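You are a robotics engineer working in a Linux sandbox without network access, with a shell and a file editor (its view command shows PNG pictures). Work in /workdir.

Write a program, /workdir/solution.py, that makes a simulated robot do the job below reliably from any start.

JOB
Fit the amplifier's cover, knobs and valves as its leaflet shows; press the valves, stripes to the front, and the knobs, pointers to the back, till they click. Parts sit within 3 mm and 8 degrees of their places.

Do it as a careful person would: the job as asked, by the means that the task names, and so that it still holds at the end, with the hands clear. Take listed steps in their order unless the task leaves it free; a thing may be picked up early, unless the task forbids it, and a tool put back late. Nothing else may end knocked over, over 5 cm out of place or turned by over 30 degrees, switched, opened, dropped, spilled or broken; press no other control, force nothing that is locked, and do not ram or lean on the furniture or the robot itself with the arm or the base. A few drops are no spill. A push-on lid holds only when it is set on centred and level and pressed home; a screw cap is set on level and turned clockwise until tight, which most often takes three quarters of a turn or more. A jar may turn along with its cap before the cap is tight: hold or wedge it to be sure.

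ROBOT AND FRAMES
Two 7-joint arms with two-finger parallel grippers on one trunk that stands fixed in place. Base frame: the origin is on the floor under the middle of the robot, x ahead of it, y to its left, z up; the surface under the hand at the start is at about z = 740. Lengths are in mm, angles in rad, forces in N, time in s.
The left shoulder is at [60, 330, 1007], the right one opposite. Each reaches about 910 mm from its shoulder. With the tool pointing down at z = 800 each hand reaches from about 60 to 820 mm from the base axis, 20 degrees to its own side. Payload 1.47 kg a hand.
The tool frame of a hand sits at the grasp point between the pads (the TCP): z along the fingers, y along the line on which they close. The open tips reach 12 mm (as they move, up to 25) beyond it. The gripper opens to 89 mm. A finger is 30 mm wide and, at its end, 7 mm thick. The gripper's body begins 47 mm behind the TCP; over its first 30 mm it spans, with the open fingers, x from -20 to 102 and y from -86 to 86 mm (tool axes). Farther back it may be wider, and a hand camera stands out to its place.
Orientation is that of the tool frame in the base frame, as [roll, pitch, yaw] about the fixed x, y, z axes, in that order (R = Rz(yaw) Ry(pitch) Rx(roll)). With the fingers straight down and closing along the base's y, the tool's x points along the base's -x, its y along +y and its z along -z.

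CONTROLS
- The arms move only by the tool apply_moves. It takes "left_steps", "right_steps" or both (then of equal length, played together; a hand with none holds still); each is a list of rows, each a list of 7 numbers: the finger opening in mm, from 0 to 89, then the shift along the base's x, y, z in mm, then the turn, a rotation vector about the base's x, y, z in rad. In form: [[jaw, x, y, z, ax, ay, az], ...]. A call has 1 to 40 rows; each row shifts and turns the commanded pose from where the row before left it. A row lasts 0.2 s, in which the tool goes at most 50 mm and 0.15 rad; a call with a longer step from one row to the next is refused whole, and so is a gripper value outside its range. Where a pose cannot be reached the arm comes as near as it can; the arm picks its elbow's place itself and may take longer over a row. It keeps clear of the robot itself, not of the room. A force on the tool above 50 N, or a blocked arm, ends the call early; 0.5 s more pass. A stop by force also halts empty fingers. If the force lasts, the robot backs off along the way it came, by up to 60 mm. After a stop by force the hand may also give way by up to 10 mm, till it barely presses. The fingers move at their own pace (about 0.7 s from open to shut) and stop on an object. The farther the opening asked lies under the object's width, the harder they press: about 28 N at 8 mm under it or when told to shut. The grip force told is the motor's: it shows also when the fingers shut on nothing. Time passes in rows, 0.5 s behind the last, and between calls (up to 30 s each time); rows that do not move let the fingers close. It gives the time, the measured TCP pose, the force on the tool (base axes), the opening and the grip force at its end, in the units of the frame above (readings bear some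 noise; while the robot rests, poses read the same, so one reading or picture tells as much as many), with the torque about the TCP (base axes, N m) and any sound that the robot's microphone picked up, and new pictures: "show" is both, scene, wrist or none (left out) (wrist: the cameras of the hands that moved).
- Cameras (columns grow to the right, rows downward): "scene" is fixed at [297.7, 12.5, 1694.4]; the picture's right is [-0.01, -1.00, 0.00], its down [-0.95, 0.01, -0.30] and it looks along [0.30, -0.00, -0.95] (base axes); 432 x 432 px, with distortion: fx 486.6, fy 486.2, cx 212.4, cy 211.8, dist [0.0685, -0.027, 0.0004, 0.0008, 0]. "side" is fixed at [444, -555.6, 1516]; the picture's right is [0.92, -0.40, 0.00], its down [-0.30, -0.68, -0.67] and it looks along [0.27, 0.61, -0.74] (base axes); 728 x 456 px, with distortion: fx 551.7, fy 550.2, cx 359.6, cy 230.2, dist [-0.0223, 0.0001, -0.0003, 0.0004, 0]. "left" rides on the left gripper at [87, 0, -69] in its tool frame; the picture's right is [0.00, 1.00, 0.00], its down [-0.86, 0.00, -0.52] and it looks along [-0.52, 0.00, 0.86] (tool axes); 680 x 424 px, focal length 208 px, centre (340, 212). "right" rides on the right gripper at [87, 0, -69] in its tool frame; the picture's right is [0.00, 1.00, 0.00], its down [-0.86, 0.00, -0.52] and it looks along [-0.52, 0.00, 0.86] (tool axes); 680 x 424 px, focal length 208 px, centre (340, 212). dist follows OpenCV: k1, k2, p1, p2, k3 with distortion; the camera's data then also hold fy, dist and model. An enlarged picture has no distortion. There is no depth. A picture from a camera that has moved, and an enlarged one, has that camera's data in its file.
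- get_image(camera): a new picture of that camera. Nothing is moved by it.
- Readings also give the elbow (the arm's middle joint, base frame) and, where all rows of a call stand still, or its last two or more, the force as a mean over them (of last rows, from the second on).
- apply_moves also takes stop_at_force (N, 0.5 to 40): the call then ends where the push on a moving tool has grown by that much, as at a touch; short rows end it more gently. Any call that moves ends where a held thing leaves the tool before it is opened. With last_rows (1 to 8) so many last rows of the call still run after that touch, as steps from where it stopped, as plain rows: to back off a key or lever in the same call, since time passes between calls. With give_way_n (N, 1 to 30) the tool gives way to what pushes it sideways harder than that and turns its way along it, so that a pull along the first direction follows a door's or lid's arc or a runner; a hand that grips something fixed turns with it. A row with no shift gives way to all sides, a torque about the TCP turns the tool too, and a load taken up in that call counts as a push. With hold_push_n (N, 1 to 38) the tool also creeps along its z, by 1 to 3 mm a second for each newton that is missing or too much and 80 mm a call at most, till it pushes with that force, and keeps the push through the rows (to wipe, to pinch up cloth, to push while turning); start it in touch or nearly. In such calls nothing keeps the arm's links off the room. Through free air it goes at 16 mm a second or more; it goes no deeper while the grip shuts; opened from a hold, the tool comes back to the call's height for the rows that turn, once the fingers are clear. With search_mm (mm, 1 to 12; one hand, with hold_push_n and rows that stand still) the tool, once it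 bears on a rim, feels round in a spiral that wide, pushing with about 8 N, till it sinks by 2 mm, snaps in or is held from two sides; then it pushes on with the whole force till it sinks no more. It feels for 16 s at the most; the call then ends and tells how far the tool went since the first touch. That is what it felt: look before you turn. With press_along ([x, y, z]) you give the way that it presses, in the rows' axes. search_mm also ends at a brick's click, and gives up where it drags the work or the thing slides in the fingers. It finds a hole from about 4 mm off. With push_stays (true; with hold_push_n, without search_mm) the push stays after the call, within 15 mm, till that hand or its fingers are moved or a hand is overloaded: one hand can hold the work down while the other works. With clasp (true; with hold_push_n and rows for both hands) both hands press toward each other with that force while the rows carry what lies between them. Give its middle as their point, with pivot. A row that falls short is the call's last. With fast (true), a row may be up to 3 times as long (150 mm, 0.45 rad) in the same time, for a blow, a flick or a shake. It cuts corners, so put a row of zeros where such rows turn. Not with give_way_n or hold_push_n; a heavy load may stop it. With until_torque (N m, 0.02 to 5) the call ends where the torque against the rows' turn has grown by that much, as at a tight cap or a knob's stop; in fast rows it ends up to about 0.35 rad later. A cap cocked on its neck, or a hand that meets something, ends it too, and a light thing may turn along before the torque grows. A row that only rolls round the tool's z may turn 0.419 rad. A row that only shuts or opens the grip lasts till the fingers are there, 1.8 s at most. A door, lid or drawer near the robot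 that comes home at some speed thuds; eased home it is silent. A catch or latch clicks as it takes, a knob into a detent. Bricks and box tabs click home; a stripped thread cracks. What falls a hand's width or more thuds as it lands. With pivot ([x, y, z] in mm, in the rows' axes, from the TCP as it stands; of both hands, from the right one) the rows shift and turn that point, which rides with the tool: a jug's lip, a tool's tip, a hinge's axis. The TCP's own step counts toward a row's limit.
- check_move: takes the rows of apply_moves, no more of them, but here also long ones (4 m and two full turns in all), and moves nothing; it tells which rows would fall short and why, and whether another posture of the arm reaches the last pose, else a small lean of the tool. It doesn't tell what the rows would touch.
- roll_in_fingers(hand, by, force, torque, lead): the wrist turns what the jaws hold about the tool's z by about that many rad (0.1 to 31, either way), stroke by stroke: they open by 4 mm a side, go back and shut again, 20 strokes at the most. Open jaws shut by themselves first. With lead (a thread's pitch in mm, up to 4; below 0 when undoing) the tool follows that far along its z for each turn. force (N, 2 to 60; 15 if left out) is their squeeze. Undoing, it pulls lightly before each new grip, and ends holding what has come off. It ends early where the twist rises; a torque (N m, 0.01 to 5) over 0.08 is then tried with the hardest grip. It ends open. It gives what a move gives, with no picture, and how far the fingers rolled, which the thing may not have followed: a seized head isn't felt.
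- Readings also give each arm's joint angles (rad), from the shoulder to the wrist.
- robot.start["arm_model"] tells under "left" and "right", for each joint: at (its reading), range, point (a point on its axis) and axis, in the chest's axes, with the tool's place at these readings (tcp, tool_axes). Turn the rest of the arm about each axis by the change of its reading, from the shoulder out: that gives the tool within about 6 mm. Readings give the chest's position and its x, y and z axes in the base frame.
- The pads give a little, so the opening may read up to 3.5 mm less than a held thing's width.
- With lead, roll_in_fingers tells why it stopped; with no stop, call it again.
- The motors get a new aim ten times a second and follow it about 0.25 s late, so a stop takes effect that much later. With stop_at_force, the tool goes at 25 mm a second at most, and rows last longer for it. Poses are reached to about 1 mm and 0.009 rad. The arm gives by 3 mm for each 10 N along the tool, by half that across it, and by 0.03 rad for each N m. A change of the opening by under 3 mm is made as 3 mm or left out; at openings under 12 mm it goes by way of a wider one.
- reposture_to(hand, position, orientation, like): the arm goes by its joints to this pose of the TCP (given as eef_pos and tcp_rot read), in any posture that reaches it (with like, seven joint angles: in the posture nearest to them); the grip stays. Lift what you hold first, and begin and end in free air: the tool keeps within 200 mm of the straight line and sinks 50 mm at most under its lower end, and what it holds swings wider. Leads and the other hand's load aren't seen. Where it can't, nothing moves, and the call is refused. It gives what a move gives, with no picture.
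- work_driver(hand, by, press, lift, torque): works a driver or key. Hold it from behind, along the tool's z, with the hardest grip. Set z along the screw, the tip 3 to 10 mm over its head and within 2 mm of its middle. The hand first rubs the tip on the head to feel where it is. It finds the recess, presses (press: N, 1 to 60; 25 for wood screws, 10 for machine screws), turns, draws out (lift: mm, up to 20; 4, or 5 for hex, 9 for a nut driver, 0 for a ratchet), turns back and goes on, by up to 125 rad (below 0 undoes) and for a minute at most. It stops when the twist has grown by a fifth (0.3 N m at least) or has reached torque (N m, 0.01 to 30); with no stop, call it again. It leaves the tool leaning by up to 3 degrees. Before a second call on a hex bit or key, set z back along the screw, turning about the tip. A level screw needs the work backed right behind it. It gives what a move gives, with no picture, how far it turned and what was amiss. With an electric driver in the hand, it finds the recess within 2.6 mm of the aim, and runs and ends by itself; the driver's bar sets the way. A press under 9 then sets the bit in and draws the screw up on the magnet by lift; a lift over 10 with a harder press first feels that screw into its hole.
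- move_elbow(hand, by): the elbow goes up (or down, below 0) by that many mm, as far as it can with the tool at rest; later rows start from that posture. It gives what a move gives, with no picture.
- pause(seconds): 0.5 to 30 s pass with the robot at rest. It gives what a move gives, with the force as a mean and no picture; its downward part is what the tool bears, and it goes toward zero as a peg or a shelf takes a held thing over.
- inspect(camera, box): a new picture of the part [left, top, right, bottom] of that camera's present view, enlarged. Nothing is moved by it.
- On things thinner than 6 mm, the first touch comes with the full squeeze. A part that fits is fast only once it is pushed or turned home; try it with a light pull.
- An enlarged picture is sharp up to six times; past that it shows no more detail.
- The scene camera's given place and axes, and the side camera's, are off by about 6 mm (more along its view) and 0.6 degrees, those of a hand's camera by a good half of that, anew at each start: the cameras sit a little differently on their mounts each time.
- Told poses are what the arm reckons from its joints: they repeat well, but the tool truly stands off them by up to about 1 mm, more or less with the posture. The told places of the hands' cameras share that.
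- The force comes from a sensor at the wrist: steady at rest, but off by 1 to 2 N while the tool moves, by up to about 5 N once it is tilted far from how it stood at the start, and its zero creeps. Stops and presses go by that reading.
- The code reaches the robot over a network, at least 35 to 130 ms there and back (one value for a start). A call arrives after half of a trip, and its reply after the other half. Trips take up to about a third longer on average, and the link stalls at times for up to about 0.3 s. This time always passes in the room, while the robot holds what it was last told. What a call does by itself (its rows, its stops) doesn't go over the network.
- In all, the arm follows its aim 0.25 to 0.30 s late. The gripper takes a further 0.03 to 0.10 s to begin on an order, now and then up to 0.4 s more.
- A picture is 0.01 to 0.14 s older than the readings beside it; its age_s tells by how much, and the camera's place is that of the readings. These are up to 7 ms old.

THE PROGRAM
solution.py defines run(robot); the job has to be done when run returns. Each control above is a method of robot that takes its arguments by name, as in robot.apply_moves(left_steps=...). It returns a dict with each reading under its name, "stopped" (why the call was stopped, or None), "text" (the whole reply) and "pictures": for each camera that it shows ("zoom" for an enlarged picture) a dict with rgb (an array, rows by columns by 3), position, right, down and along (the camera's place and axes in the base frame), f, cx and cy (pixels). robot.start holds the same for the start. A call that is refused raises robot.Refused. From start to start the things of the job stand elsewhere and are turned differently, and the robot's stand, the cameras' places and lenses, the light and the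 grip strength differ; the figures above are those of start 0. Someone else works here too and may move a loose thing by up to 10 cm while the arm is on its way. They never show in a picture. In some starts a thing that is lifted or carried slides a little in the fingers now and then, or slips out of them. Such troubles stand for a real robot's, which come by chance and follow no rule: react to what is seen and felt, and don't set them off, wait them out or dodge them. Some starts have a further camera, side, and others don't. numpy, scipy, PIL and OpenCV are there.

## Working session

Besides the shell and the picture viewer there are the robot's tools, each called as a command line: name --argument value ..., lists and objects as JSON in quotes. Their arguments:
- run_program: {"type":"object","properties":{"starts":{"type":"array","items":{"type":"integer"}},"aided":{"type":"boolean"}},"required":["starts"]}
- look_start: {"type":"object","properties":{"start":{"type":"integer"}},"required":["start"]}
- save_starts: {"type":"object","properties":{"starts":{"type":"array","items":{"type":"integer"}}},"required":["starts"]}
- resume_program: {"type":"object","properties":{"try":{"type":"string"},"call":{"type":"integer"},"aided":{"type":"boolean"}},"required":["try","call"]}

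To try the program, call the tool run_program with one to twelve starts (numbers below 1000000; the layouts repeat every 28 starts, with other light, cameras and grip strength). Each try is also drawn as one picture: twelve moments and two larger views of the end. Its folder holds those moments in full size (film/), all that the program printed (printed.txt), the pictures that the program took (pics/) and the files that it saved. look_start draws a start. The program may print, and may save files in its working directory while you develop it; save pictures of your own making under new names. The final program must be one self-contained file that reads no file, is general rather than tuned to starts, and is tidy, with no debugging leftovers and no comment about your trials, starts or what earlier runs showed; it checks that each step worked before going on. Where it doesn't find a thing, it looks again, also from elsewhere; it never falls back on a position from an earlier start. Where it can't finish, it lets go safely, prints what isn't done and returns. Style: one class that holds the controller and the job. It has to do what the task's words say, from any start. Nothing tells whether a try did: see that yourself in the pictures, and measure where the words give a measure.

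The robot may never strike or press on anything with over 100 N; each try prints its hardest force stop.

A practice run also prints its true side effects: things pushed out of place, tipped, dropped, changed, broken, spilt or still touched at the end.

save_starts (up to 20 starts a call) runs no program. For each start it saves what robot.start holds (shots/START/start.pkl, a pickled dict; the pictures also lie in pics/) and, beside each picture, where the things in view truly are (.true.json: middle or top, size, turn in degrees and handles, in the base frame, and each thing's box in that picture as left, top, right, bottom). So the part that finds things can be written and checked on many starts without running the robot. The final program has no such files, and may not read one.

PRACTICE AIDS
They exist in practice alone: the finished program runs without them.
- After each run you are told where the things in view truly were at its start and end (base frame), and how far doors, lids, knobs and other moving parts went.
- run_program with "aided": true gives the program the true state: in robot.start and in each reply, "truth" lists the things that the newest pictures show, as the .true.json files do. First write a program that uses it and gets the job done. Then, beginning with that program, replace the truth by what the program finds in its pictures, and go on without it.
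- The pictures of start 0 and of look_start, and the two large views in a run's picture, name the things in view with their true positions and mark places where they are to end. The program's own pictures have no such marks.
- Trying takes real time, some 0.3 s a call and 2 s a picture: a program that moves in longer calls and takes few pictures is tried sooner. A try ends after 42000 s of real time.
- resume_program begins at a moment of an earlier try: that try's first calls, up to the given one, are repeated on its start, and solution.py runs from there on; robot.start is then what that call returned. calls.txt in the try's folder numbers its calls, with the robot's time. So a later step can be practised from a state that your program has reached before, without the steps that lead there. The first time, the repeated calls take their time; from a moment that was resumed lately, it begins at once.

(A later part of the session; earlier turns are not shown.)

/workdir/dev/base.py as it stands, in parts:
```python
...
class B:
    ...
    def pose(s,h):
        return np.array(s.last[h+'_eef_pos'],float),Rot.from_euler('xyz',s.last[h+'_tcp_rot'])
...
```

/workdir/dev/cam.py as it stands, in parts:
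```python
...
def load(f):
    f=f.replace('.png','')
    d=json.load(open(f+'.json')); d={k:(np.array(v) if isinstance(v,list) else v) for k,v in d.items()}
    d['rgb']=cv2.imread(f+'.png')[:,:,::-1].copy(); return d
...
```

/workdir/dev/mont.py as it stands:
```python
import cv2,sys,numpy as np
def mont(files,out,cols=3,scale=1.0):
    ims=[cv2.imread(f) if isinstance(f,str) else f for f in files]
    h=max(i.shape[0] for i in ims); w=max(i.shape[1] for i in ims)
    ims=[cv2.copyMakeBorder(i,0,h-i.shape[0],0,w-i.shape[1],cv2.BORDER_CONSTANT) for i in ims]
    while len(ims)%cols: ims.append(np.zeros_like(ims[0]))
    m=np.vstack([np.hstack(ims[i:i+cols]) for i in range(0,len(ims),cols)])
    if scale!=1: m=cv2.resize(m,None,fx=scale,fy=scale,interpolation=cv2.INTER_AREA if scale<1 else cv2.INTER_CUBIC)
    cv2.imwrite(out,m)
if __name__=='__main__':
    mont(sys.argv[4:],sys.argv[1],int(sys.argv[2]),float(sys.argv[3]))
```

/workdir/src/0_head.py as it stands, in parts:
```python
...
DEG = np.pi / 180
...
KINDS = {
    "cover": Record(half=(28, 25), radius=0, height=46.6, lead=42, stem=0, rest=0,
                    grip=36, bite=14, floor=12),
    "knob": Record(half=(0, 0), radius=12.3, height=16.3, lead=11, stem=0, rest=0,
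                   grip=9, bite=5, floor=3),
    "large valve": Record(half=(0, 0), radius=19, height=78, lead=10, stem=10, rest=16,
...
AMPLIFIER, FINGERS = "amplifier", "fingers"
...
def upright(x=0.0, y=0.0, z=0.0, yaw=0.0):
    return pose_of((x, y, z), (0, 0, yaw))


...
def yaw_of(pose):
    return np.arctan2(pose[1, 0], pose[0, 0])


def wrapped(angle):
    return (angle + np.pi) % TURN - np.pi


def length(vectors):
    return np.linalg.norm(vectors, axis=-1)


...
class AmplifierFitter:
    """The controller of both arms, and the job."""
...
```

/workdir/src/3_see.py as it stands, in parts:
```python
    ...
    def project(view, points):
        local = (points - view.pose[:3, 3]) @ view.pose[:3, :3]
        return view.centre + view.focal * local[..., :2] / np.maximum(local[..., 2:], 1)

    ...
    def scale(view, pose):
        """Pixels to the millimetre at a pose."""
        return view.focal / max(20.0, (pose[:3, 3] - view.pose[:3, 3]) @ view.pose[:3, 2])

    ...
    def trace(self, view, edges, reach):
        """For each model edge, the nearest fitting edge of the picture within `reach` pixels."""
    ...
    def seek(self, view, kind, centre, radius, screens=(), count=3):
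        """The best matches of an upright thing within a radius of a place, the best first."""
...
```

run_program --starts '[2,12]' --aided true

```text
start 2: the program ran to its end; ended at 38 s after 30 calls; force stops 0; side effects: none; picture: runs/011_start2/film.png
truly, at the start (base frame, mm): valve amplifier middle [521.0, 52.0, 783.0], turned -89.0 degrees; transformer cover middle [713.0, -53.0, 763.0], turned -67.0 degrees; large valve middle [542.0, 243.0, 790.0], turned -41.0 degrees; large valve middle [393.0, 221.0, 790.0], turned -136.0 degrees; rectifier valve middle [467.0, 232.0, 782.0], turned -111.0 degrees; small valve middle [478.0, -85.0, 777.0], turned -44.0 degrees; small valve middle [418.0, -80.0, 777.0], turned -129.0 degrees; control knob middle [560.0, -138.0, 749.0], turned -106.0 degrees; control knob middle [607.0, -150.0, 749.0], turned 11.0 degrees; long valve holder middle [467.0, 232.0, 748.0], turned -81.0 degrees; short valve holder middle [448.0, -83.0, 748.0], turned -94.0 degrees; gauze panel middle [512.0, -300.0, 787.0], turned -90.0 degrees; gauze panel middle [554.0, -300.0, 787.0], turned -90.0 degrees; gauze panel middle [596.0, -300.0, 787.0], turned -90.0 degrees; panel holder middle [575.0, -300.0, 748.0], turned -90.0 degrees; gauze panel middle [638.0, -300.0, 787.0], turned -90.0 degrees
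truly, at the end (base frame, mm): valve amplifier middle [521.0, 52.0, 783.0], turned -89.0 degrees; transformer cover middle [713.0, -53.0, 763.0], turned -67.0 degrees; large valve middle [542.0, 243.0, 790.0], turned -41.0 degrees; large valve middle [393.0, 221.0, 790.0], turned -136.0 degrees; rectifier valve middle [467.0, 232.0, 782.0], turned -111.0 degrees; small valve middle [478.0, -85.0, 777.0], turned -44.0 degrees; small valve middle [418.0, -80.0, 777.0], turned -129.0 degrees; control knob middle [560.0, -138.0, 749.0], turned -106.0 degrees; control knob middle [607.0, -150.0, 749.0], turned 11.0 degrees; short valve holder middle [448.0, -83.0, 748.0], turned -94.0 degrees; long valve holder middle [467.0, 232.0, 748.0], turned -81.0 degrees; leaflet middle [884.0, 13.0, 873.0], turned -90.0 degrees; gauze panel middle [512.0, -300.0, 787.0], turned -90.0 degrees; gauze panel middle [554.0, -300.0, 787.0], turned -90.0 degrees; gauze panel middle [596.0, -300.0, 787.0], turned -90.0 degrees; gauze panel middle [638.0, -300.0, 787.0], turned -90.0 degrees
left [1.922, -0.614, -1.552, 1.763, -0.623, 1.424, -2.662] [-0.38, -0.459, -0.11, 2.304, -0.049, 1.295, -1.951] [360.3, 498.6, 1026.9] None
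right [0.794, -0.279, -0.136, 2.023, -0.038, 1.395, -2.473] [-0.051, -0.496, -0.379, 2.3, -0.182, 1.311, -1.822] [360.4, -499.9, 1026.8] None
left [0.218, 0.316, 0.372, 1.766, -0.126, 1.086, -1.911] [ 84.13  -2.64 -66.67]
[ 8.608e+01  4.000e-02 -6.864e+01] [ 86.26   0.31 -68.37]
right [0.559, 0.471, 0.145, 1.52, -0.068, 1.154, -1.958] [ 86.96  -1.47 -68.35]
[ 86.7    0.35 -68.34] [ 86.4    0.48 -68.4 ]

start 12: the program ran to its end; ended at 20 s after 20 calls; force stops 0; side effects: none; picture: runs/011_start12/film.png
truly, at the start (base frame, mm): valve amplifier middle [691.0, 296.0, 783.0], turned 70.0 degrees; transformer cover middle [480.0, 107.0, 763.0], turned -81.0 degrees; large valve middle [626.0, 465.0, 790.0], turned -45.0 degrees; large valve middle [476.0, 452.0, 790.0], turned -140.0 degrees; rectifier valve middle [551.0, 459.0, 782.0], turned -115.0 degrees; small valve middle [537.0, 211.0, 777.0], turned -44.0 degrees; small valve middle [478.0, 216.0, 777.0], turned -129.0 degrees; control knob middle [697.0, 52.0, 749.0], turned -121.0 degrees; control knob middle [649.0, 137.0, 749.0], turned -60.0 degrees; gauze panel middle [562.0, -50.0, 787.0], turned -90.0 degrees; gauze panel middle [604.0, -50.0, 787.0], turned -90.0 degrees; gauze panel middle [646.0, -50.0, 787.0], turned -90.0 degrees; panel holder middle [625.0, -50.0, 748.0], turned -90.0 degrees; thumb nut middle [519.0, -170.0, 748.0], turned -90.0 degrees; gauze panel middle [688.0, -50.0, 787.0], turned -90.0 degrees; short valve holder middle [508.0, 213.0, 748.0], turned -94.0 degrees
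truly, at the end (base frame, mm): valve amplifier middle [691.0, 296.0, 783.0], turned 70.0 degrees; transformer cover middle [480.0, 107.0, 763.0], turned -81.0 degrees; large valve middle [626.0, 465.0, 790.0], turned -45.0 degrees; large valve middle [476.0, 452.0, 790.0], turned -140.0 degrees; rectifier valve middle [551.0, 459.0, 782.0], turned -115.0 degrees; small valve middle [537.0, 211.0, 777.0], turned -44.0 degrees; small valve middle [478.0, 216.0, 777.0], turned -129.0 degrees; control knob middle [697.0, 52.0, 749.0], turned -121.0 degrees; control knob middle [649.0, 137.0, 749.0], turned -60.0 degrees; leaflet middle [937.0, 307.0, 873.0], turned -91.0 degrees; short valve holder middle [508.0, 213.0, 748.0], turned -94.0 degrees; long valve holder middle [551.0, 459.0, 748.0], turned -85.0 degrees; gauze panel middle [688.0, -50.0, 787.0], turned -90.0 degrees; gauze panel middle [646.0, -50.0, 787.0], turned -90.0 degrees; gauze panel middle [604.0, -50.0, 787.0], turned -90.0 degrees; panel holder middle [625.0, -50.0, 748.0], turned -90.0 degrees
left [-1.421, -0.447, 0.813, 1.901, 0.319, 1.56, 2.478] [-1.121, -0.527, 0.485, 2.299, 0.246, 1.326, 1.759] [359.8, 500.5, 1026.9] None
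right [0.515, 0.127, 0.166, 1.761, -0.021, 1.257, -2.454] [-0.122, -0.49, -0.321, 2.309, -0.157, 1.3, -1.85] [359.4, -500.1, 1026.6] None
left [-0.428, 0.763, 0.785, 1.253, -0.531, 1.328, 2.271] [ 86.43   1.9  -72.63]
[ 86.52   0.8  -68.12] [ 8.64e+01  2.00e-02 -6.82e+01]
```

run_program --starts '[59,64,65,66,71,75,82,83,57,62]' --aided true

```text
start 59: the program ran to its end; ended at 40 s after 30 calls; force stops 0; side effects: none; picture: runs/012_start59/film.png
truly, at the start (base frame, mm): valve amplifier middle [686.0, 49.0, 783.0], turned -5.0 degrees; transformer cover middle [740.0, -139.0, 763.0], turned -95.0 degrees; large valve middle [805.0, 229.0, 790.0], turned -29.0 degrees; large valve middle [665.0, 175.0, 790.0], turned -124.0 degrees; rectifier valve middle [735.0, 202.0, 782.0], turned -99.0 degrees; small valve middle [626.0, -98.0, 777.0], turned -48.0 degrees; small valve middle [566.0, -91.0, 777.0], turned -133.0 degrees; control knob middle [670.0, -166.0, 749.0], turned -131.0 degrees; control knob middle [592.0, -197.0, 749.0], turned -46.0 degrees; short valve holder middle [596.0, -95.0, 748.0], turned -98.0 degrees; gauze panel middle [612.0, -300.0, 787.0], turned -90.0 degrees
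truly, at the end (base frame, mm): valve amplifier middle [686.0, 49.0, 783.0], turned -5.0 degrees; transformer cover middle [740.0, -139.0, 763.0], turned -95.0 degrees; large valve middle [805.0, 229.0, 790.0], turned -29.0 degrees; large valve middle [665.0, 175.0, 790.0], turned -124.0 degrees; rectifier valve middle [735.0, 202.0, 782.0], turned -99.0 degrees; small valve middle [626.0, -98.0, 777.0], turned -48.0 degrees; small valve middle [566.0, -91.0, 777.0], turned -133.0 degrees; control knob middle [670.0, -166.0, 749.0], turned -131.0 degrees; control knob middle [592.0, -197.0, 749.0], turned -46.0 degrees; short valve holder middle [596.0, -95.0, 748.0], turned -98.0 degrees; long valve holder middle [735.0, 202.0, 748.0], turned -69.0 degrees; leaflet middle [958.0, 57.0, 873.0], turned -91.0 degrees; gauze panel middle [696.0, -300.0, 787.0], turned -90.0 degrees; gauze panel middle [654.0, -300.0, 787.0], turned -90.0 degrees; gauze panel middle [738.0, -300.0, 787.0], turned -90.0 degrees; gauze panel middle [612.0, -300.0, 787.0], turned -90.0 degrees
left [1.445, -0.757, -0.798, 2.122, -0.515, 1.599, -2.351] [-0.218, -0.469, -0.241, 2.3, -0.115, 1.304, -1.888] [360.1, 499.5, 1027.0] None
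right [0.808, -0.283, -0.148, 1.951, -0.042, 1.47, -2.473] [-0.002, -0.499, -0.417, 2.293, -0.204, 1.319, -1.806] [360.3, -500.7, 1027.0] None
left [0.365, 0.922, 0.141, 0.784, -0.11, 1.415, -1.963] [ 89.07  -0.86 -74.54]
[ 86.08   0.15 -68.63] [ 86.36   0.4  -68.67]
right [0.524, 0.942, 0.012, 0.784, -0.012, 1.248, -1.997] [ 84.43   3.45 -63.37]
[ 8.710e+01  5.000e-02 -6.843e+01] [ 86.53   0.28 -68.29]

start 64: the program ran to its end; ended at 41 s after 30 calls; force stops 0; side effects: none; picture: runs/012_start64/film.png
truly, at the start (base frame, mm): valve amplifier middle [696.0, 71.0, 783.0], turned -87.0 degrees; transformer cover middle [523.0, 80.0, 763.0], turned 149.0 degrees; large valve middle [704.0, 233.0, 790.0], turned -47.0 degrees; large valve middle [554.0, 226.0, 790.0], turned -142.0 degrees; rectifier valve middle [629.0, 229.0, 782.0], turned -117.0 degrees; small valve middle [783.0, -72.0, 777.0], turned -37.0 degrees; small valve middle [723.0, -76.0, 777.0], turned -122.0 degrees; control knob middle [665.0, -133.0, 749.0], turned -154.0 degrees; control knob middle [474.0, -93.0, 749.0], turned -31.0 degrees; long valve holder middle [629.0, 229.0, 748.0], turned -87.0 degrees; gauze panel middle [612.0, -300.0, 787.0], turned -90.0 degrees
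truly, at the end (base frame, mm): valve amplifier middle [696.0, 71.0, 783.0], turned -87.0 degrees; transformer cover middle [523.0, 80.0, 763.0], turned 149.0 degrees; large valve middle [704.0, 233.0, 790.0], turned -47.0 degrees; large valve middle [554.0, 226.0, 790.0], turned -142.0 degrees; rectifier valve middle [629.0, 229.0, 782.0], turned -117.0 degrees; small valve middle [783.0, -72.0, 777.0], turned -37.0 degrees; small valve middle [723.0, -76.0, 777.0], turned -122.0 degrees; control knob middle [665.0, -133.0, 749.0], turned -154.0 degrees; control knob middle [474.0, -93.0, 749.0], turned -31.0 degrees; short valve holder middle [753.0, -74.0, 748.0], turned -87.0 degrees; leaflet middle [943.0, 59.0, 873.0], turned -92.0 degrees; long valve holder middle [629.0, 229.0, 748.0], turned -87.0 degrees; gauze panel middle [696.0, -300.0, 787.0], turned -90.0 degrees; gauze panel middle [738.0, -300.0, 787.0], turned -90.0 degrees; gauze panel middle [654.0, -300.0, 787.0], turned -90.0 degrees; gauze panel middle [612.0, -300.0, 787.0], turned -90.0 degrees
left [0.658, -0.337, -0.251, 2.021, -0.086, 1.447, -2.71] [-0.106, -0.487, -0.337, 2.3, -0.159, 1.309, -1.85] [359.5, 500.4, 1027.5] None
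right [1.049, -0.367, -0.367, 2.018, -0.131, 1.47, -2.424] [-0.494, -0.452, -0.019, 2.3, -0.007, 1.295, -1.993] [360.6, -500.1, 1027.1] None
left [0.38, 0.923, 0.038, 0.775, -0.04, 1.417, -1.984] [ 85.18   0.6  -75.59]
[ 87.89   0.52 -67.71] [ 88.6    0.55 -67.5 ]
right [0.38, 1.002, 0.424, 0.752, -0.387, 1.199, -1.871] [ 8.702e+01  2.000e-02 -7.259e+01]
[ 87.     0.14 -68.57] [ 87.1   0.1 -68.3]

start 65: the program ran to its end; ended at 40 s after 31 calls; force stops 0; side effects: none; picture: runs/012_start65/film.png
truly, at the start (base frame, mm): valve amplifier middle [690.0, -86.0, 783.0], turned -92.0 degrees; transformer cover middle [722.0, 181.0, 763.0], turned 38.0 degrees; large valve middle [628.0, 112.0, 790.0], turned -84.0 degrees; large valve middle [504.0, 197.0, 790.0], turned -179.0 degrees; rectifier valve middle [566.0, 154.0, 782.0], turned -154.0 degrees; small valve middle [534.0, -90.0, 777.0], turned -77.0 degrees; small valve middle [486.0, -54.0, 777.0], turned -162.0 degrees; control knob middle [568.0, -175.0, 749.0], turned -133.0 degrees; control knob middle [443.0, -185.0, 749.0], turned -66.0 degrees; gauze panel middle [512.0, -300.0, 787.0], turned -90.0 degrees; short valve holder middle [510.0, -72.0, 748.0], turned -127.0 degrees; gauze panel middle [554.0, -300.0, 787.0], turned -90.0 degrees; gauze panel middle [596.0, -300.0, 787.0], turned -90.0 degrees; long valve holder middle [566.0, 154.0, 748.0], turned -124.0 degrees; panel holder middle [575.0, -300.0, 748.0], turned -90.0 degrees; gauze panel middle [638.0, -300.0, 787.0], turned -90.0 degrees
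truly, at the end (base frame, mm): valve amplifier middle [690.0, -86.0, 783.0], turned -92.0 degrees; transformer cover middle [722.0, 181.0, 763.0], turned 38.0 degrees; large valve middle [628.0, 112.0, 790.0], turned -84.0 degrees; large valve middle [504.0, 197.0, 790.0], turned -179.0 degrees; rectifier valve middle [566.0, 154.0, 782.0], turned -154.0 degrees; small valve middle [534.0, -90.0, 777.0], turned -77.0 degrees; small valve middle [486.0, -54.0, 777.0], turned -162.0 degrees; control knob middle [568.0, -175.0, 749.0], turned -133.0 degrees; control knob middle [443.0, -185.0, 749.0], turned -66.0 degrees; leaflet middle [892.0, 41.0, 873.0], turned -90.0 degrees; gauze panel middle [638.0, -300.0, 787.0], turned -90.0 degrees; short valve holder middle [510.0, -72.0, 748.0], turned -127.0 degrees; gauze panel middle [596.0, -300.0, 787.0], turned -90.0 degrees; gauze panel middle [554.0, -300.0, 787.0], turned -90.0 degrees; panel holder middle [575.0, -300.0, 748.0], turned -90.0 degrees; gauze panel middle [512.0, -300.0, 787.0], turned -90.0 degrees
left [0.838, -0.18, -0.335, 2.0, -0.061, 1.311, -2.618] [0.091, -0.525, -0.489, 2.295, -0.248, 1.326, -1.766] [360.5, 500.6, 1027.0] None
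right [1.45, -0.368, -0.894, 2.131, -0.298, 1.262, -2.457] [-0.197, -0.475, -0.264, 2.304, -0.12, 1.302, -1.888] [359.6, -499.8, 1026.5] None
left [0.602, 0.979, -0.033, 0.764, 0.028, 1.112, -2.011] [ 83.32  -0.55 -65.59]
[ 87.57   0.57 -68.73] [ 87.3    0.29 -68.4 ]
right [0.309, 0.843, 0.096, 0.913, -0.079, 1.389, -1.967] [ 92.94   2.72 -73.78]
[ 86.91  -0.15 -67.96] [ 87.    -0.19 -68.4 ]

start 66: the program ran to its end; ended at 36 s after 29 calls; force stops 0; side effects: none; picture: runs/012_start66/film.png
truly, at the start (base frame, mm): valve amplifier middle [600.0, 52.0, 783.0], turned 24.0 degrees; transformer cover middle [772.0, -158.0, 763.0], turned 178.0 degrees; large valve middle [767.0, 206.0, 790.0], turned -53.0 degrees; large valve middle [617.0, 214.0, 790.0], turned -148.0 degrees; rectifier valve middle [692.0, 210.0, 782.0], turned -123.0 degrees; small valve middle [707.0, -96.0, 777.0], turned -36.0 degrees; small valve middle [647.0, -100.0, 777.0], turned -121.0 degrees; control knob middle [783.0, -51.0, 749.0], turned -142.0 degrees; control knob middle [672.0, -182.0, 749.0], turned -68.0 degrees; thumb nut middle [569.0, -490.0, 748.0], turned -90.0 degrees; thumb nut middle [569.0, -420.0, 748.0], turned -90.0 degrees; cheese safe frame middle [678.0, -455.0, 797.0], turned -90.0 degrees; long valve holder middle [692.0, 210.0, 748.0], turned -93.0 degrees; gauze panel middle [612.0, -300.0, 787.0], turned -90.0 degrees
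truly, at the end (base frame, mm): valve amplifier middle [600.0, 52.0, 783.0], turned 24.0 degrees; transformer cover middle [772.0, -158.0, 763.0], turned 178.0 degrees; large valve middle [767.0, 206.0, 790.0], turned -53.0 degrees; large valve middle [617.0, 214.0, 790.0], turned -148.0 degrees; rectifier valve middle [692.0, 210.0, 782.0], turned -123.0 degrees; small valve middle [707.0, -96.0, 777.0], turned -36.0 degrees; small valve middle [647.0, -100.0, 777.0], turned -121.0 degrees; control knob middle [783.0, -51.0, 749.0], turned -142.0 degrees; control knob middle [672.0, -182.0, 749.0], turned -68.0 degrees; short valve holder middle [677.0, -98.0, 748.0], turned -86.0 degrees; long valve holder middle [692.0, 210.0, 748.0], turned -93.0 degrees; leaflet middle [967.0, 18.0, 873.0], turned -90.0 degrees; gauze panel middle [612.0, -300.0, 787.0], turned -90.0 degrees; gauze panel middle [654.0, -300.0, 787.0], turned -90.0 degrees; gauze panel middle [696.0, -300.0, 787.0], turned -90.0 degrees; gauze panel middle [738.0, -300.0, 787.0], turned -90.0 degrees
left [0.658, -0.365, -0.262, 2.089, -0.094, 1.405, -2.714] [-0.117, -0.487, -0.326, 2.302, -0.155, 1.307, -1.85] [359.3, 500.1, 1026.9] None
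right [-0.637, 0.133, -0.056, 1.77, 0.007, 1.239, 2.447] [-0.511, -0.454, -0.005, 2.302, 0.0, 1.295, 1.997] [360.1, -500.3, 1027.4] None
left [0.403, 0.543, 0.103, 1.407, -0.059, 1.197, -1.965] [ 8.869e+01 -3.000e-02 -6.834e+01]
[ 87.35  -0.43 -68.3 ] [ 86.8   -0.89 -68.6 ]
right [0.314, 0.794, 0.504, 1.073, -0.365, 1.356, 2.168] [ 91.47  -2.26 -70.68]
[ 87.3    0.18 -68.34] [ 86.7   -0.28 -68.6 ]

start 71: the program ran to its end; ended at 38 s after 30 calls; force stops 0; side effects: none; picture: runs/012_start71/film.png
truly, at the start (base frame, mm): valve amplifier middle [685.0, -68.0, 783.0], turned -85.0 degrees; transformer cover middle [322.0, -127.0, 763.0], turned -169.0 degrees; large valve middle [615.0, 209.0, 790.0], turned -60.0 degrees; large valve middle [467.0, 235.0, 790.0], turned -155.0 degrees; rectifier valve middle [541.0, 222.0, 782.0], turned -130.0 degrees; small valve middle [562.0, -89.0, 777.0], turned -46.0 degrees; small valve middle [503.0, -82.0, 777.0], turned -131.0 degrees; control knob middle [447.0, -46.0, 749.0], turned -144.0 degrees; control knob middle [439.0, -172.0, 749.0], turned -5.0 degrees; gauze panel middle [512.0, -300.0, 787.0], turned -90.0 degrees; long valve holder middle [541.0, 222.0, 748.0], turned -100.0 degrees; short valve holder middle [533.0, -85.0, 748.0], turned -96.0 degrees; gauze panel middle [554.0, -300.0, 787.0], turned -90.0 degrees; gauze panel middle [596.0, -300.0, 787.0], turned -90.0 degrees; gauze panel middle [638.0, -300.0, 787.0], turned -90.0 degrees; panel holder middle [575.0, -300.0, 748.0], turned -90.0 degrees
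truly, at the end (base frame, mm): valve amplifier middle [685.0, -68.0, 783.0], turned -85.0 degrees; transformer cover middle [322.0, -127.0, 763.0], turned -169.0 degrees; large valve middle [615.0, 209.0, 790.0], turned -60.0 degrees; large valve middle [467.0, 235.0, 790.0], turned -155.0 degrees; rectifier valve middle [541.0, 222.0, 782.0], turned -130.0 degrees; small valve middle [562.0, -89.0, 777.0], turned -46.0 degrees; small valve middle [503.0, -82.0, 777.0], turned -131.0 degrees; control knob middle [447.0, -46.0, 749.0], turned -144.0 degrees; control knob middle [439.0, -172.0, 749.0], turned -5.0 degrees; leaflet middle [885.0, -6.0, 873.0], turned -92.0 degrees; short valve holder middle [533.0, -85.0, 748.0], turned -96.0 degrees; gauze panel middle [638.0, -300.0, 787.0], turned -90.0 degrees; gauze panel middle [596.0, -300.0, 787.0], turned -90.0 degrees; gauze panel middle [554.0, -300.0, 787.0], turned -90.0 degrees; panel holder middle [575.0, -300.0, 748.0], turned -90.0 degrees; gauze panel middle [512.0, -300.0, 787.0], turned -90.0 degrees
left [0.675, -0.333, -0.271, 2.152, -0.091, 1.312, -2.698] [-0.093, -0.49, -0.346, 2.302, -0.168, 1.307, -1.84] [359.9, 500.2, 1027.0] None
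right [0.972, -0.19, -0.456, 1.983, -0.086, 1.33, -2.597] [-0.066, -0.494, -0.368, 2.3, -0.176, 1.309, -1.829] [360.2, -500.3, 1027.0] None
left [0.517, 0.963, 0.124, 0.773, -0.112, 1.175, -1.962] [ 84.69   1.21 -65.69]
[ 86.5   -0.25 -68.72] [ 86.1   -0.18 -68.8 ]
right [0.38, 0.859, 0.002, 0.881, -0.002, 1.4, -2.002] [ 86.38   0.76 -65.08]
[ 86.16   0.   -68.67] [ 86.6  -0.3 -68.5]

start 75: the program ran to its end; ended at 41 s after 30 calls; force stops 0; side effects: none; picture: runs/012_start75/film.png
truly, at the start (base frame, mm): valve amplifier middle [552.0, 15.0, 783.0], turned 154.0 degrees; transformer cover middle [750.0, 82.0, 763.0], turned -84.0 degrees; large valve middle [751.0, 178.0, 790.0], turned -59.0 degrees; large valve middle [603.0, 202.0, 790.0], turned -154.0 degrees; rectifier valve middle [677.0, 190.0, 782.0], turned -129.0 degrees; small valve middle [779.0, -44.0, 777.0], turned -10.0 degrees; small valve middle [727.0, -74.0, 777.0], turned -95.0 degrees; control knob middle [672.0, -190.0, 749.0], turned -88.0 degrees; control knob middle [594.0, -249.0, 749.0], turned -31.0 degrees; long valve holder middle [677.0, 190.0, 748.0], turned -99.0 degrees; gauze panel middle [612.0, -350.0, 787.0], turned -90.0 degrees
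truly, at the end (base frame, mm): valve amplifier middle [552.0, 15.0, 783.0], turned 154.0 degrees; transformer cover middle [750.0, 82.0, 763.0], turned -84.0 degrees; large valve middle [751.0, 178.0, 790.0], turned -59.0 degrees; large valve middle [603.0, 202.0, 790.0], turned -154.0 degrees; rectifier valve middle [677.0, 190.0, 782.0], turned -129.0 degrees; small valve middle [779.0, -44.0, 777.0], turned -10.0 degrees; small valve middle [727.0, -74.0, 777.0], turned -95.0 degrees; control knob middle [672.0, -190.0, 749.0], turned -88.0 degrees; control knob middle [594.0, -249.0, 749.0], turned -31.0 degrees; short valve holder middle [753.0, -59.0, 748.0], turned -60.0 degrees; long valve holder middle [677.0, 190.0, 748.0], turned -99.0 degrees; gauze panel middle [612.0, -350.0, 787.0], turned -90.0 degrees; gauze panel middle [654.0, -350.0, 787.0], turned -90.0 degrees; gauze panel middle [696.0, -350.0, 787.0], turned -90.0 degrees; panel holder middle [675.0, -350.0, 748.0], turned -90.0 degrees; gauze panel middle [738.0, -350.0, 787.0], turned -90.0 degrees
left [1.466, -0.588, -0.888, 2.182, -0.454, 1.377, -2.379] [-0.384, -0.457, -0.11, 2.304, -0.047, 1.293, -1.957] [360.5, 499.7, 1026.7] None
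right [0.99, -0.398, -0.335, 2.1, -0.129, 1.424, -2.442] [-0.047, -0.499, -0.382, 2.302, -0.185, 1.311, -1.822] [359.4, -500.1, 1026.8] None
left [0.274, 0.48, 0.379, 1.541, -0.187, 1.157, -1.887] [ 86.26   1.31 -71.64]
[ 87.01  -0.62 -68.53] [ 86.5  -0.6 -68.1]
right [0.518, 0.482, 0.098, 1.501, -0.051, 1.164, -1.967] [ 8.818e+01  6.000e-02 -6.791e+01]
[ 86.27  -0.18 -68.1 ] [ 86.74  -0.09 -68.33]

start 82: the program ran to its end; ended at 39 s after 30 calls; force stops 0; side effects: none; picture: runs/012_start82/film.png
truly, at the start (base frame, mm): valve amplifier middle [620.0, 48.0, 783.0], turned -158.0 degrees; transformer cover middle [793.0, 51.0, 763.0], turned 1.0 degrees; large valve middle [687.0, 196.0, 790.0], turned -67.0 degrees; large valve middle [544.0, 239.0, 790.0], turned -162.0 degrees; rectifier valve middle [615.0, 217.0, 782.0], turned -137.0 degrees; small valve middle [649.0, -95.0, 777.0], turned -47.0 degrees; small valve middle [589.0, -88.0, 777.0], turned -132.0 degrees; control knob middle [785.0, -48.0, 749.0], turned -127.0 degrees; control knob middle [595.0, -165.0, 749.0], turned -41.0 degrees; long valve holder middle [615.0, 217.0, 748.0], turned -107.0 degrees; gauze panel middle [612.0, -300.0, 787.0], turned -90.0 degrees; short valve holder middle [619.0, -92.0, 748.0], turned -97.0 degrees; gauze panel middle [654.0, -300.0, 787.0], turned -90.0 degrees
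truly, at the end (base frame, mm): valve amplifier middle [620.0, 48.0, 783.0], turned -158.0 degrees; transformer cover middle [793.0, 51.0, 763.0], turned 1.0 degrees; large valve middle [687.0, 196.0, 790.0], turned -67.0 degrees; large valve middle [544.0, 239.0, 790.0], turned -162.0 degrees; rectifier valve middle [615.0, 217.0, 782.0], turned -137.0 degrees; small valve middle [649.0, -95.0, 777.0], turned -47.0 degrees; small valve middle [589.0, -88.0, 777.0], turned -132.0 degrees; control knob middle [785.0, -48.0, 749.0], turned -127.0 degrees; control knob middle [595.0, -165.0, 749.0], turned -41.0 degrees; short valve holder middle [619.0, -92.0, 748.0], turned -97.0 degrees; long valve holder middle [615.0, 217.0, 748.0], turned -107.0 degrees; leaflet middle [982.0, 52.0, 873.0], turned -90.0 degrees; gauze panel middle [612.0, -300.0, 787.0], turned -90.0 degrees; gauze panel middle [654.0, -300.0, 787.0], turned -90.0 degrees; gauze panel middle [696.0, -300.0, 787.0], turned -90.0 degrees; gauze panel middle [738.0, -300.0, 787.0], turned -90.0 degrees
left [0.691, -0.262, -0.244, 2.033, -0.065, 1.365, -2.674] [-0.103, -0.489, -0.337, 2.304, -0.162, 1.307, -1.843] [359.3, 499.9, 1026.8] None
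right [1.014, -0.459, -0.36, 2.087, -0.161, 1.491, -2.442] [0.066, -0.518, -0.473, 2.295, -0.234, 1.323, -1.777] [360.3, -500.5, 1026.6] None
left [0.415, 0.614, 0.084, 1.295, -0.052, 1.232, -1.969] [ 88.47   0.61 -71.23]
[ 86.73   1.11 -68.68] [ 87.1    0.58 -68.5 ]
right [0.585, 0.831, -0.014, 0.93, 0.012, 1.379, -2.007] [ 82.48  -4.15 -64.18]
[ 8.69e+01  2.00e-02 -6.84e+01] [ 86.56   0.09 -68.17]

start 83: the program ran to its end; ended at 40 s after 30 calls; force stops 0; side effects: none; picture: runs/012_start83/film.png
truly, at the start (base frame, mm): valve amplifier middle [676.0, 110.0, 783.0], turned -94.0 degrees; transformer cover middle [741.0, -161.0, 763.0], turned 105.0 degrees; large valve middle [558.0, 174.0, 790.0], turned -55.0 degrees; large valve middle [408.0, 187.0, 790.0], turned -150.0 degrees; rectifier valve middle [483.0, 181.0, 782.0], turned -125.0 degrees; small valve middle [498.0, 77.0, 777.0], turned -9.0 degrees; small valve middle [447.0, 46.0, 777.0], turned -94.0 degrees; control knob middle [721.0, -47.0, 749.0], turned 67.0 degrees; control knob middle [385.0, -11.0, 749.0], turned -51.0 degrees; gauze panel middle [512.0, -250.0, 787.0], turned -90.0 degrees; gauze panel middle [554.0, -250.0, 787.0], turned -90.0 degrees; gauze panel middle [596.0, -250.0, 787.0], turned -90.0 degrees; short valve holder middle [472.0, 61.0, 748.0], turned -59.0 degrees; gauze panel middle [638.0, -250.0, 787.0], turned -90.0 degrees; panel holder middle [575.0, -250.0, 748.0], turned -90.0 degrees; long valve holder middle [483.0, 181.0, 748.0], turned -95.0 degrees
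truly, at the end (base frame, mm): valve amplifier middle [676.0, 110.0, 783.0], turned -94.0 degrees; transformer cover middle [741.0, -161.0, 763.0], turned 105.0 degrees; large valve middle [558.0, 174.0, 790.0], turned -55.0 degrees; large valve middle [408.0, 187.0, 790.0], turned -150.0 degrees; rectifier valve middle [483.0, 181.0, 782.0], turned -125.0 degrees; small valve middle [498.0, 77.0, 777.0], turned -9.0 degrees; small valve middle [447.0, 46.0, 777.0], turned -94.0 degrees; control knob middle [721.0, -47.0, 749.0], turned 67.0 degrees; control knob middle [385.0, -11.0, 749.0], turned -51.0 degrees; leaflet middle [893.0, 121.0, 873.0], turned -90.0 degrees; long valve holder middle [483.0, 181.0, 748.0], turned -95.0 degrees; short valve holder middle [472.0, 61.0, 748.0], turned -59.0 degrees; gauze panel middle [638.0, -250.0, 787.0], turned -90.0 degrees; gauze panel middle [596.0, -250.0, 787.0], turned -90.0 degrees; gauze panel middle [554.0, -250.0, 787.0], turned -90.0 degrees; panel holder middle [575.0, -250.0, 748.0], turned -90.0 degrees
left [1.48, -0.675, -0.808, 2.026, -0.471, 1.614, -2.368] [-0.229, -0.471, -0.239, 2.302, -0.108, 1.302, -1.899] [359.3, 500.4, 1026.8] None
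right [0.646, -0.124, -0.136, 2.005, -0.017, 1.26, -2.625] [-0.218, -0.469, -0.244, 2.3, -0.112, 1.3, -1.89] [360.6, -499.8, 1026.8] None
left [0.276, 0.747, 0.126, 1.08, -0.087, 1.316, -1.96] [ 90.05  -2.62 -68.45]
[ 86.27  -0.22 -68.87] [ 8.606e+01 -1.000e-02 -6.867e+01]
right [0.52, 0.974, 0.211, 0.771, -0.194, 1.145, -1.936] [ 87.07   0.17 -70.56]
[ 86.54  -0.26 -68.52] [ 86.3   -0.28 -68.3 ]

start 57: the program ran to its end; ended at 37 s after 30 calls; force stops 0; side effects: none; picture: runs/012_start57/film.png
truly, at the start (base frame, mm): valve amplifier middle [594.0, -90.0, 783.0], turned 144.0 degrees; transformer cover middle [773.0, -180.0, 763.0], turned 167.0 degrees; large valve middle [708.0, 82.0, 790.0], turned -54.0 degrees; large valve middle [559.0, 91.0, 790.0], turned -149.0 degrees; rectifier valve middle [634.0, 86.0, 782.0], turned -124.0 degrees; small valve middle [593.0, -255.0, 777.0], turned -53.0 degrees; small valve middle [534.0, -241.0, 777.0], turned -138.0 degrees; control knob middle [693.0, -245.0, 749.0], turned -115.0 degrees; control knob middle [465.0, -278.0, 749.0], turned -30.0 degrees; gauze panel middle [562.0, -450.0, 787.0], turned -90.0 degrees; short valve holder middle [563.0, -248.0, 748.0], turned -103.0 degrees; gauze panel middle [604.0, -450.0, 787.0], turned -90.0 degrees; gauze panel middle [646.0, -450.0, 787.0], turned -90.0 degrees; panel holder middle [625.0, -450.0, 748.0], turned -90.0 degrees; gauze panel middle [688.0, -450.0, 787.0], turned -90.0 degrees; thumb nut middle [519.0, -570.0, 748.0], turned -90.0 degrees
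truly, at the end (base frame, mm): valve amplifier middle [594.0, -90.0, 783.0], turned 144.0 degrees; transformer cover middle [773.0, -180.0, 763.0], turned 167.0 degrees; large valve middle [708.0, 82.0, 790.0], turned -54.0 degrees; large valve middle [559.0, 91.0, 790.0], turned -149.0 degrees; rectifier valve middle [634.0, 86.0, 782.0], turned -124.0 degrees; small valve middle [593.0, -255.0, 777.0], turned -53.0 degrees; small valve middle [534.0, -241.0, 777.0], turned -138.0 degrees; control knob middle [693.0, -245.0, 749.0], turned -115.0 degrees; control knob middle [465.0, -278.0, 749.0], turned -30.0 degrees; short valve holder middle [563.0, -248.0, 748.0], turned -103.0 degrees; long valve holder middle [634.0, 86.0, 748.0], turned -94.0 degrees; leaflet middle [939.0, -119.0, 873.0], turned -89.0 degrees; gauze panel middle [604.0, -450.0, 787.0], turned -90.0 degrees; gauze panel middle [562.0, -450.0, 787.0], turned -90.0 degrees; gauze panel middle [646.0, -450.0, 787.0], turned -90.0 degrees; gauze panel middle [688.0, -450.0, 787.0], turned -90.0 degrees
left [0.677, -0.284, -0.042, 1.974, -0.012, 1.45, -2.503] [-0.202, -0.469, -0.258, 2.3, -0.117, 1.299, -1.89] [361.4, 500.3, 1026.7] None
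right [1.22, -0.627, -0.969, 2.224, -0.52, 1.34, -2.66] [-0.136, -0.482, -0.309, 2.302, -0.145, 1.304, -1.855] [360.5, -499.4, 1027.2] None
left [0.567, 0.927, 0.237, 0.778, -0.188, 1.449, -1.934] [ 88.3    0.97 -72.88]
[ 86.09   0.3  -68.4 ] [ 86.5    0.61 -68.4 ]
right [0.337, 0.433, 0.086, 1.576, -0.042, 1.134, -1.972] [ 85.19   0.4  -67.06]
[ 8.680e+01  4.000e-02 -6.857e+01] [ 86.9    0.67 -68.2 ]

start 62: the program ran to its end; ended at 42 s after 31 calls; force stops 0; side effects: none; picture: runs/012_start62/film.png
truly, at the start (base frame, mm): valve amplifier middle [443.0, -49.0, 783.0], turned -28.0 degrees; transformer cover middle [648.0, -204.0, 763.0], turned -143.0 degrees; large valve middle [624.0, 95.0, 790.0], turned 121.0 degrees; large valve middle [488.0, 111.0, 790.0], turned 56.0 degrees; rectifier valve middle [556.0, 103.0, 782.0], turned -124.0 degrees; small valve middle [570.0, -200.0, 777.0], turned -40.0 degrees; small valve middle [510.0, -200.0, 777.0], turned -125.0 degrees; control knob middle [675.0, -277.0, 749.0], turned -148.0 degrees; control knob middle [575.0, -284.0, 749.0], turned -53.0 degrees; short valve holder middle [540.0, -200.0, 748.0], turned -90.0 degrees; gauze panel middle [512.0, -400.0, 787.0], turned -90.0 degrees; gauze panel middle [554.0, -400.0, 787.0], turned -90.0 degrees; long valve holder middle [556.0, 103.0, 748.0], turned -94.0 degrees; gauze panel middle [596.0, -400.0, 787.0], turned -90.0 degrees; panel holder middle [575.0, -400.0, 748.0], turned -90.0 degrees; gauze panel middle [638.0, -400.0, 787.0], turned -90.0 degrees
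truly, at the end (base frame, mm): valve amplifier middle [443.0, -49.0, 783.0], turned -28.0 degrees; transformer cover middle [648.0, -204.0, 763.0], turned -143.0 degrees; large valve middle [624.0, 95.0, 790.0], turned 121.0 degrees; large valve middle [488.0, 111.0, 790.0], turned 56.0 degrees; rectifier valve middle [556.0, 103.0, 782.0], turned -124.0 degrees; small valve middle [570.0, -200.0, 777.0], turned -40.0 degrees; small valve middle [510.0, -200.0, 777.0], turned -125.0 degrees; control knob middle [675.0, -277.0, 749.0], turned -148.0 degrees; control knob middle [575.0, -284.0, 749.0], turned -53.0 degrees; short valve holder middle [540.0, -200.0, 748.0], turned -90.0 degrees; long valve holder middle [556.0, 103.0, 748.0], turned -94.0 degrees; gauze panel middle [512.0, -400.0, 787.0], turned -90.0 degrees; gauze panel middle [554.0, -400.0, 787.0], turned -90.0 degrees; gauze panel middle [596.0, -400.0, 787.0], turned -90.0 degrees; panel holder middle [575.0, -400.0, 748.0], turned -90.0 degrees; leaflet middle [859.0, -76.0, 873.0], turned -91.0 degrees
left [1.065, -0.387, -0.389, 2.1, -0.147, 1.405, -2.416] [0.07, -0.522, -0.471, 2.297, -0.234, 1.325, -1.773] [360.4, 499.0, 1027.4] None
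right [1.361, -0.621, -0.785, 2.14, -0.428, 1.48, -2.423] [-0.031, -0.496, -0.389, 2.299, -0.188, 1.314, -1.815] [361.0, -498.7, 1026.7] None
left [0.696, 0.3, 0.096, 1.766, -0.035, 1.077, -1.97] [ 89.64   1.77 -72.61]
[ 8.568e+01  7.000e-02 -6.827e+01] [ 8.59e+01 -1.00e-02 -6.82e+01]
right [0.525, 0.065, 0.084, 2.073, -0.007, 1.004, -1.991] [ 88.9    4.53 -72.75]
[ 86.35   0.39 -67.9 ] [ 86.53   0.11 -68.09]
```

```bash
cd /workdir && cat > dev/off.py <<'E'
import json,glob,pickle,sys,time,os
exec(''.join(open(f).read() for f in sorted(glob.glob('src/*.py'))))
np.set_printoptions(precision=2,suppress=True,linewidth=200)
NAME={'transformer cover':'cover','control knob':'knob','valve amplifier':AMPLIFIER}
START=pickle.load(open('shots/0/start.pkl','rb'))
def fitter(): return AmplifierFitter(Record(start=START))
def views(d):
    L=pickle.load(open(d+'/log.pkl','rb'))
    V=[Record(**{**v,'shade':v['shade'].astype(np.float32),'slopes':{}}) for v in L['log']]
    return V,L
def overlay(f,v,items,sc=1):
    im=cv2.cvtColor(cv2.resize(np.clip(v.shade,0,255).astype(np.uint8),None,fx=sc,fy=sc),cv2.COLOR_GRAY2BGR)
    for e in items:
        if not len(e): continue
        t=f.trace(v,e,max(2,0.9*f.scale(v,upright(*e[0,:3]))))
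        for u,ok in zip((f.project(v,e[:,:3])+.5)*sc-.5,t.found): cv2.circle(im,(int(round(u[0])),int(round(u[1]))),1 if sc>1 or v.size[0]>500 else 0,(0,255,0) if ok else (0,0,255),-1)
    return im
sys.path.insert(0,'dev')
from mont import mont
E
cat > dev/t_survey.py <<'E'
exec(open('dev/off.py').read())
for d in sorted(glob.glob('runs/01[12]_*')):
    V,L=views(d); f=fitter(); o=[]; t0=time.time()
    T={}
    for t in L['truth']: T.setdefault(NAME.get(t['name'],t['name']),[]).append(t)
    ms=f.seek(V[0],AMPLIFIER,np.array([570.,90]),380,count=6)
    a=T[AMPLIFIER][0]; off=ms[0].pose[:2,3]-a['centre'][:2]
    print(d[5:],'amp',off.round(0),round(wrapped(yaw_of(ms[0].pose)-a['yaw']*DEG)/DEG,1),[round(float(m.quality),2) for m in ms[:2]],round(time.time()-t0,1),end=' | ')
    for k in KINDS:
        ms=sorted([m for v in V[1:7] for m in f.seek(v,k,np.array(v.point,float),155)],key=lambda m:-m.quality)
        u=[]
        for m in ms:
            if all(length(m.pose[:2,3]-x.pose[:2,3])>20 for x in u): u.append(m)
        s=''
        for m in u[:len(T[k])+1]:
            dd=[length(m.pose[:2,3]-off-t['centre'][:2]) for t in T[k]]
            ok=min(dd)<7 and (k!='cover' or abs(wrapped(2*(yaw_of(m.pose)-T[k][0]['yaw']*DEG)))<0.2)
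            s+=f"{m.quality*100:.0f}{'' if ok else 'x'} "
        print(k[0],s,end='')
    print(round(time.time()-t0,1))
E
python3 dev/t_survey.py
```

```text
011_start12 amp [ -4. -17.] 0.1 [0.75, 0.29] 26.4 | c 45x 42x k 64x 60 55 l 88 75 48x s 66 63 40x r 78 48x 34.0
011_start2 amp [ 8. -1.] 0.6 [0.87, 0.37] 25.5 | c 60 40x k 87 40x 32x l 51x 36 26x s 75 35x 29x r 68x 45x 32.9
012_start57 amp [  9. -23.] -0.7 [0.83, 0.36] 22.6 | c 73 40x k 80 70 32x l 65 59 48x s 91 77 43x r 63 51x 29.1
012_start59 amp [-10.   2.] -0.3 [0.53, 0.23] 21.5 | c 65 40x k 70 64x 60 l 66 46 42x s 63 57 42x r 67 52x 27.5
012_start62 amp [-11.  -0.] 0.4 [0.79, 0.34] 22.8 | c 65 48x k 70 67 61x l 77 55 52x s 71 66 42x r 76 54x 29.6
012_start64 amp [10.  3.] 0.1 [0.82, 0.32] 22.3 | c 58x 52x k 68 56 36x l 77 71 55x s 86 77 45x r 80 55x 28.8
012_start65 amp [ 2. 13.] 0.0 [0.95, 0.38] 24.0 | c 67x 50x k 70x 68 64x l 94 88 49x s 100 97 38x r 92 51x 30.6
012_start66 amp [-10.   6.] 0.0 [0.88, 0.39] 23.3 | c 88 60x k 86 77 41x l 83 42x 42x s 83 82 36x r 79 65x 29.8
012_start71 amp [-7.  4.] 0.1 [0.84, 0.33] 24.6 | c 57x 48x k 80 55 44x l 80 74 48x s 83 77 38x r 77 40x 31.7
012_start75 amp [6. 4.] 0.2 [0.94, 0.4] 23.1 | c 40x 37x k 76 60 40x l 77 43x 35x s 91 71 45x r 69 42x 29.6
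012_start82 amp [-1. -3.] -0.2 [0.88, 0.41] 24.2 | c 85 42x k 61 32x 30x l 85 48x 47x s 66 43x 30x r 43x 37x 31.1
012_start83 amp [13. -9.] -0.1 [0.9, 0.39] 24.8 | c 60x 53x k 82 73x 40 l 78 75 52x s 83 73 39x r 83 52x 31.6
```

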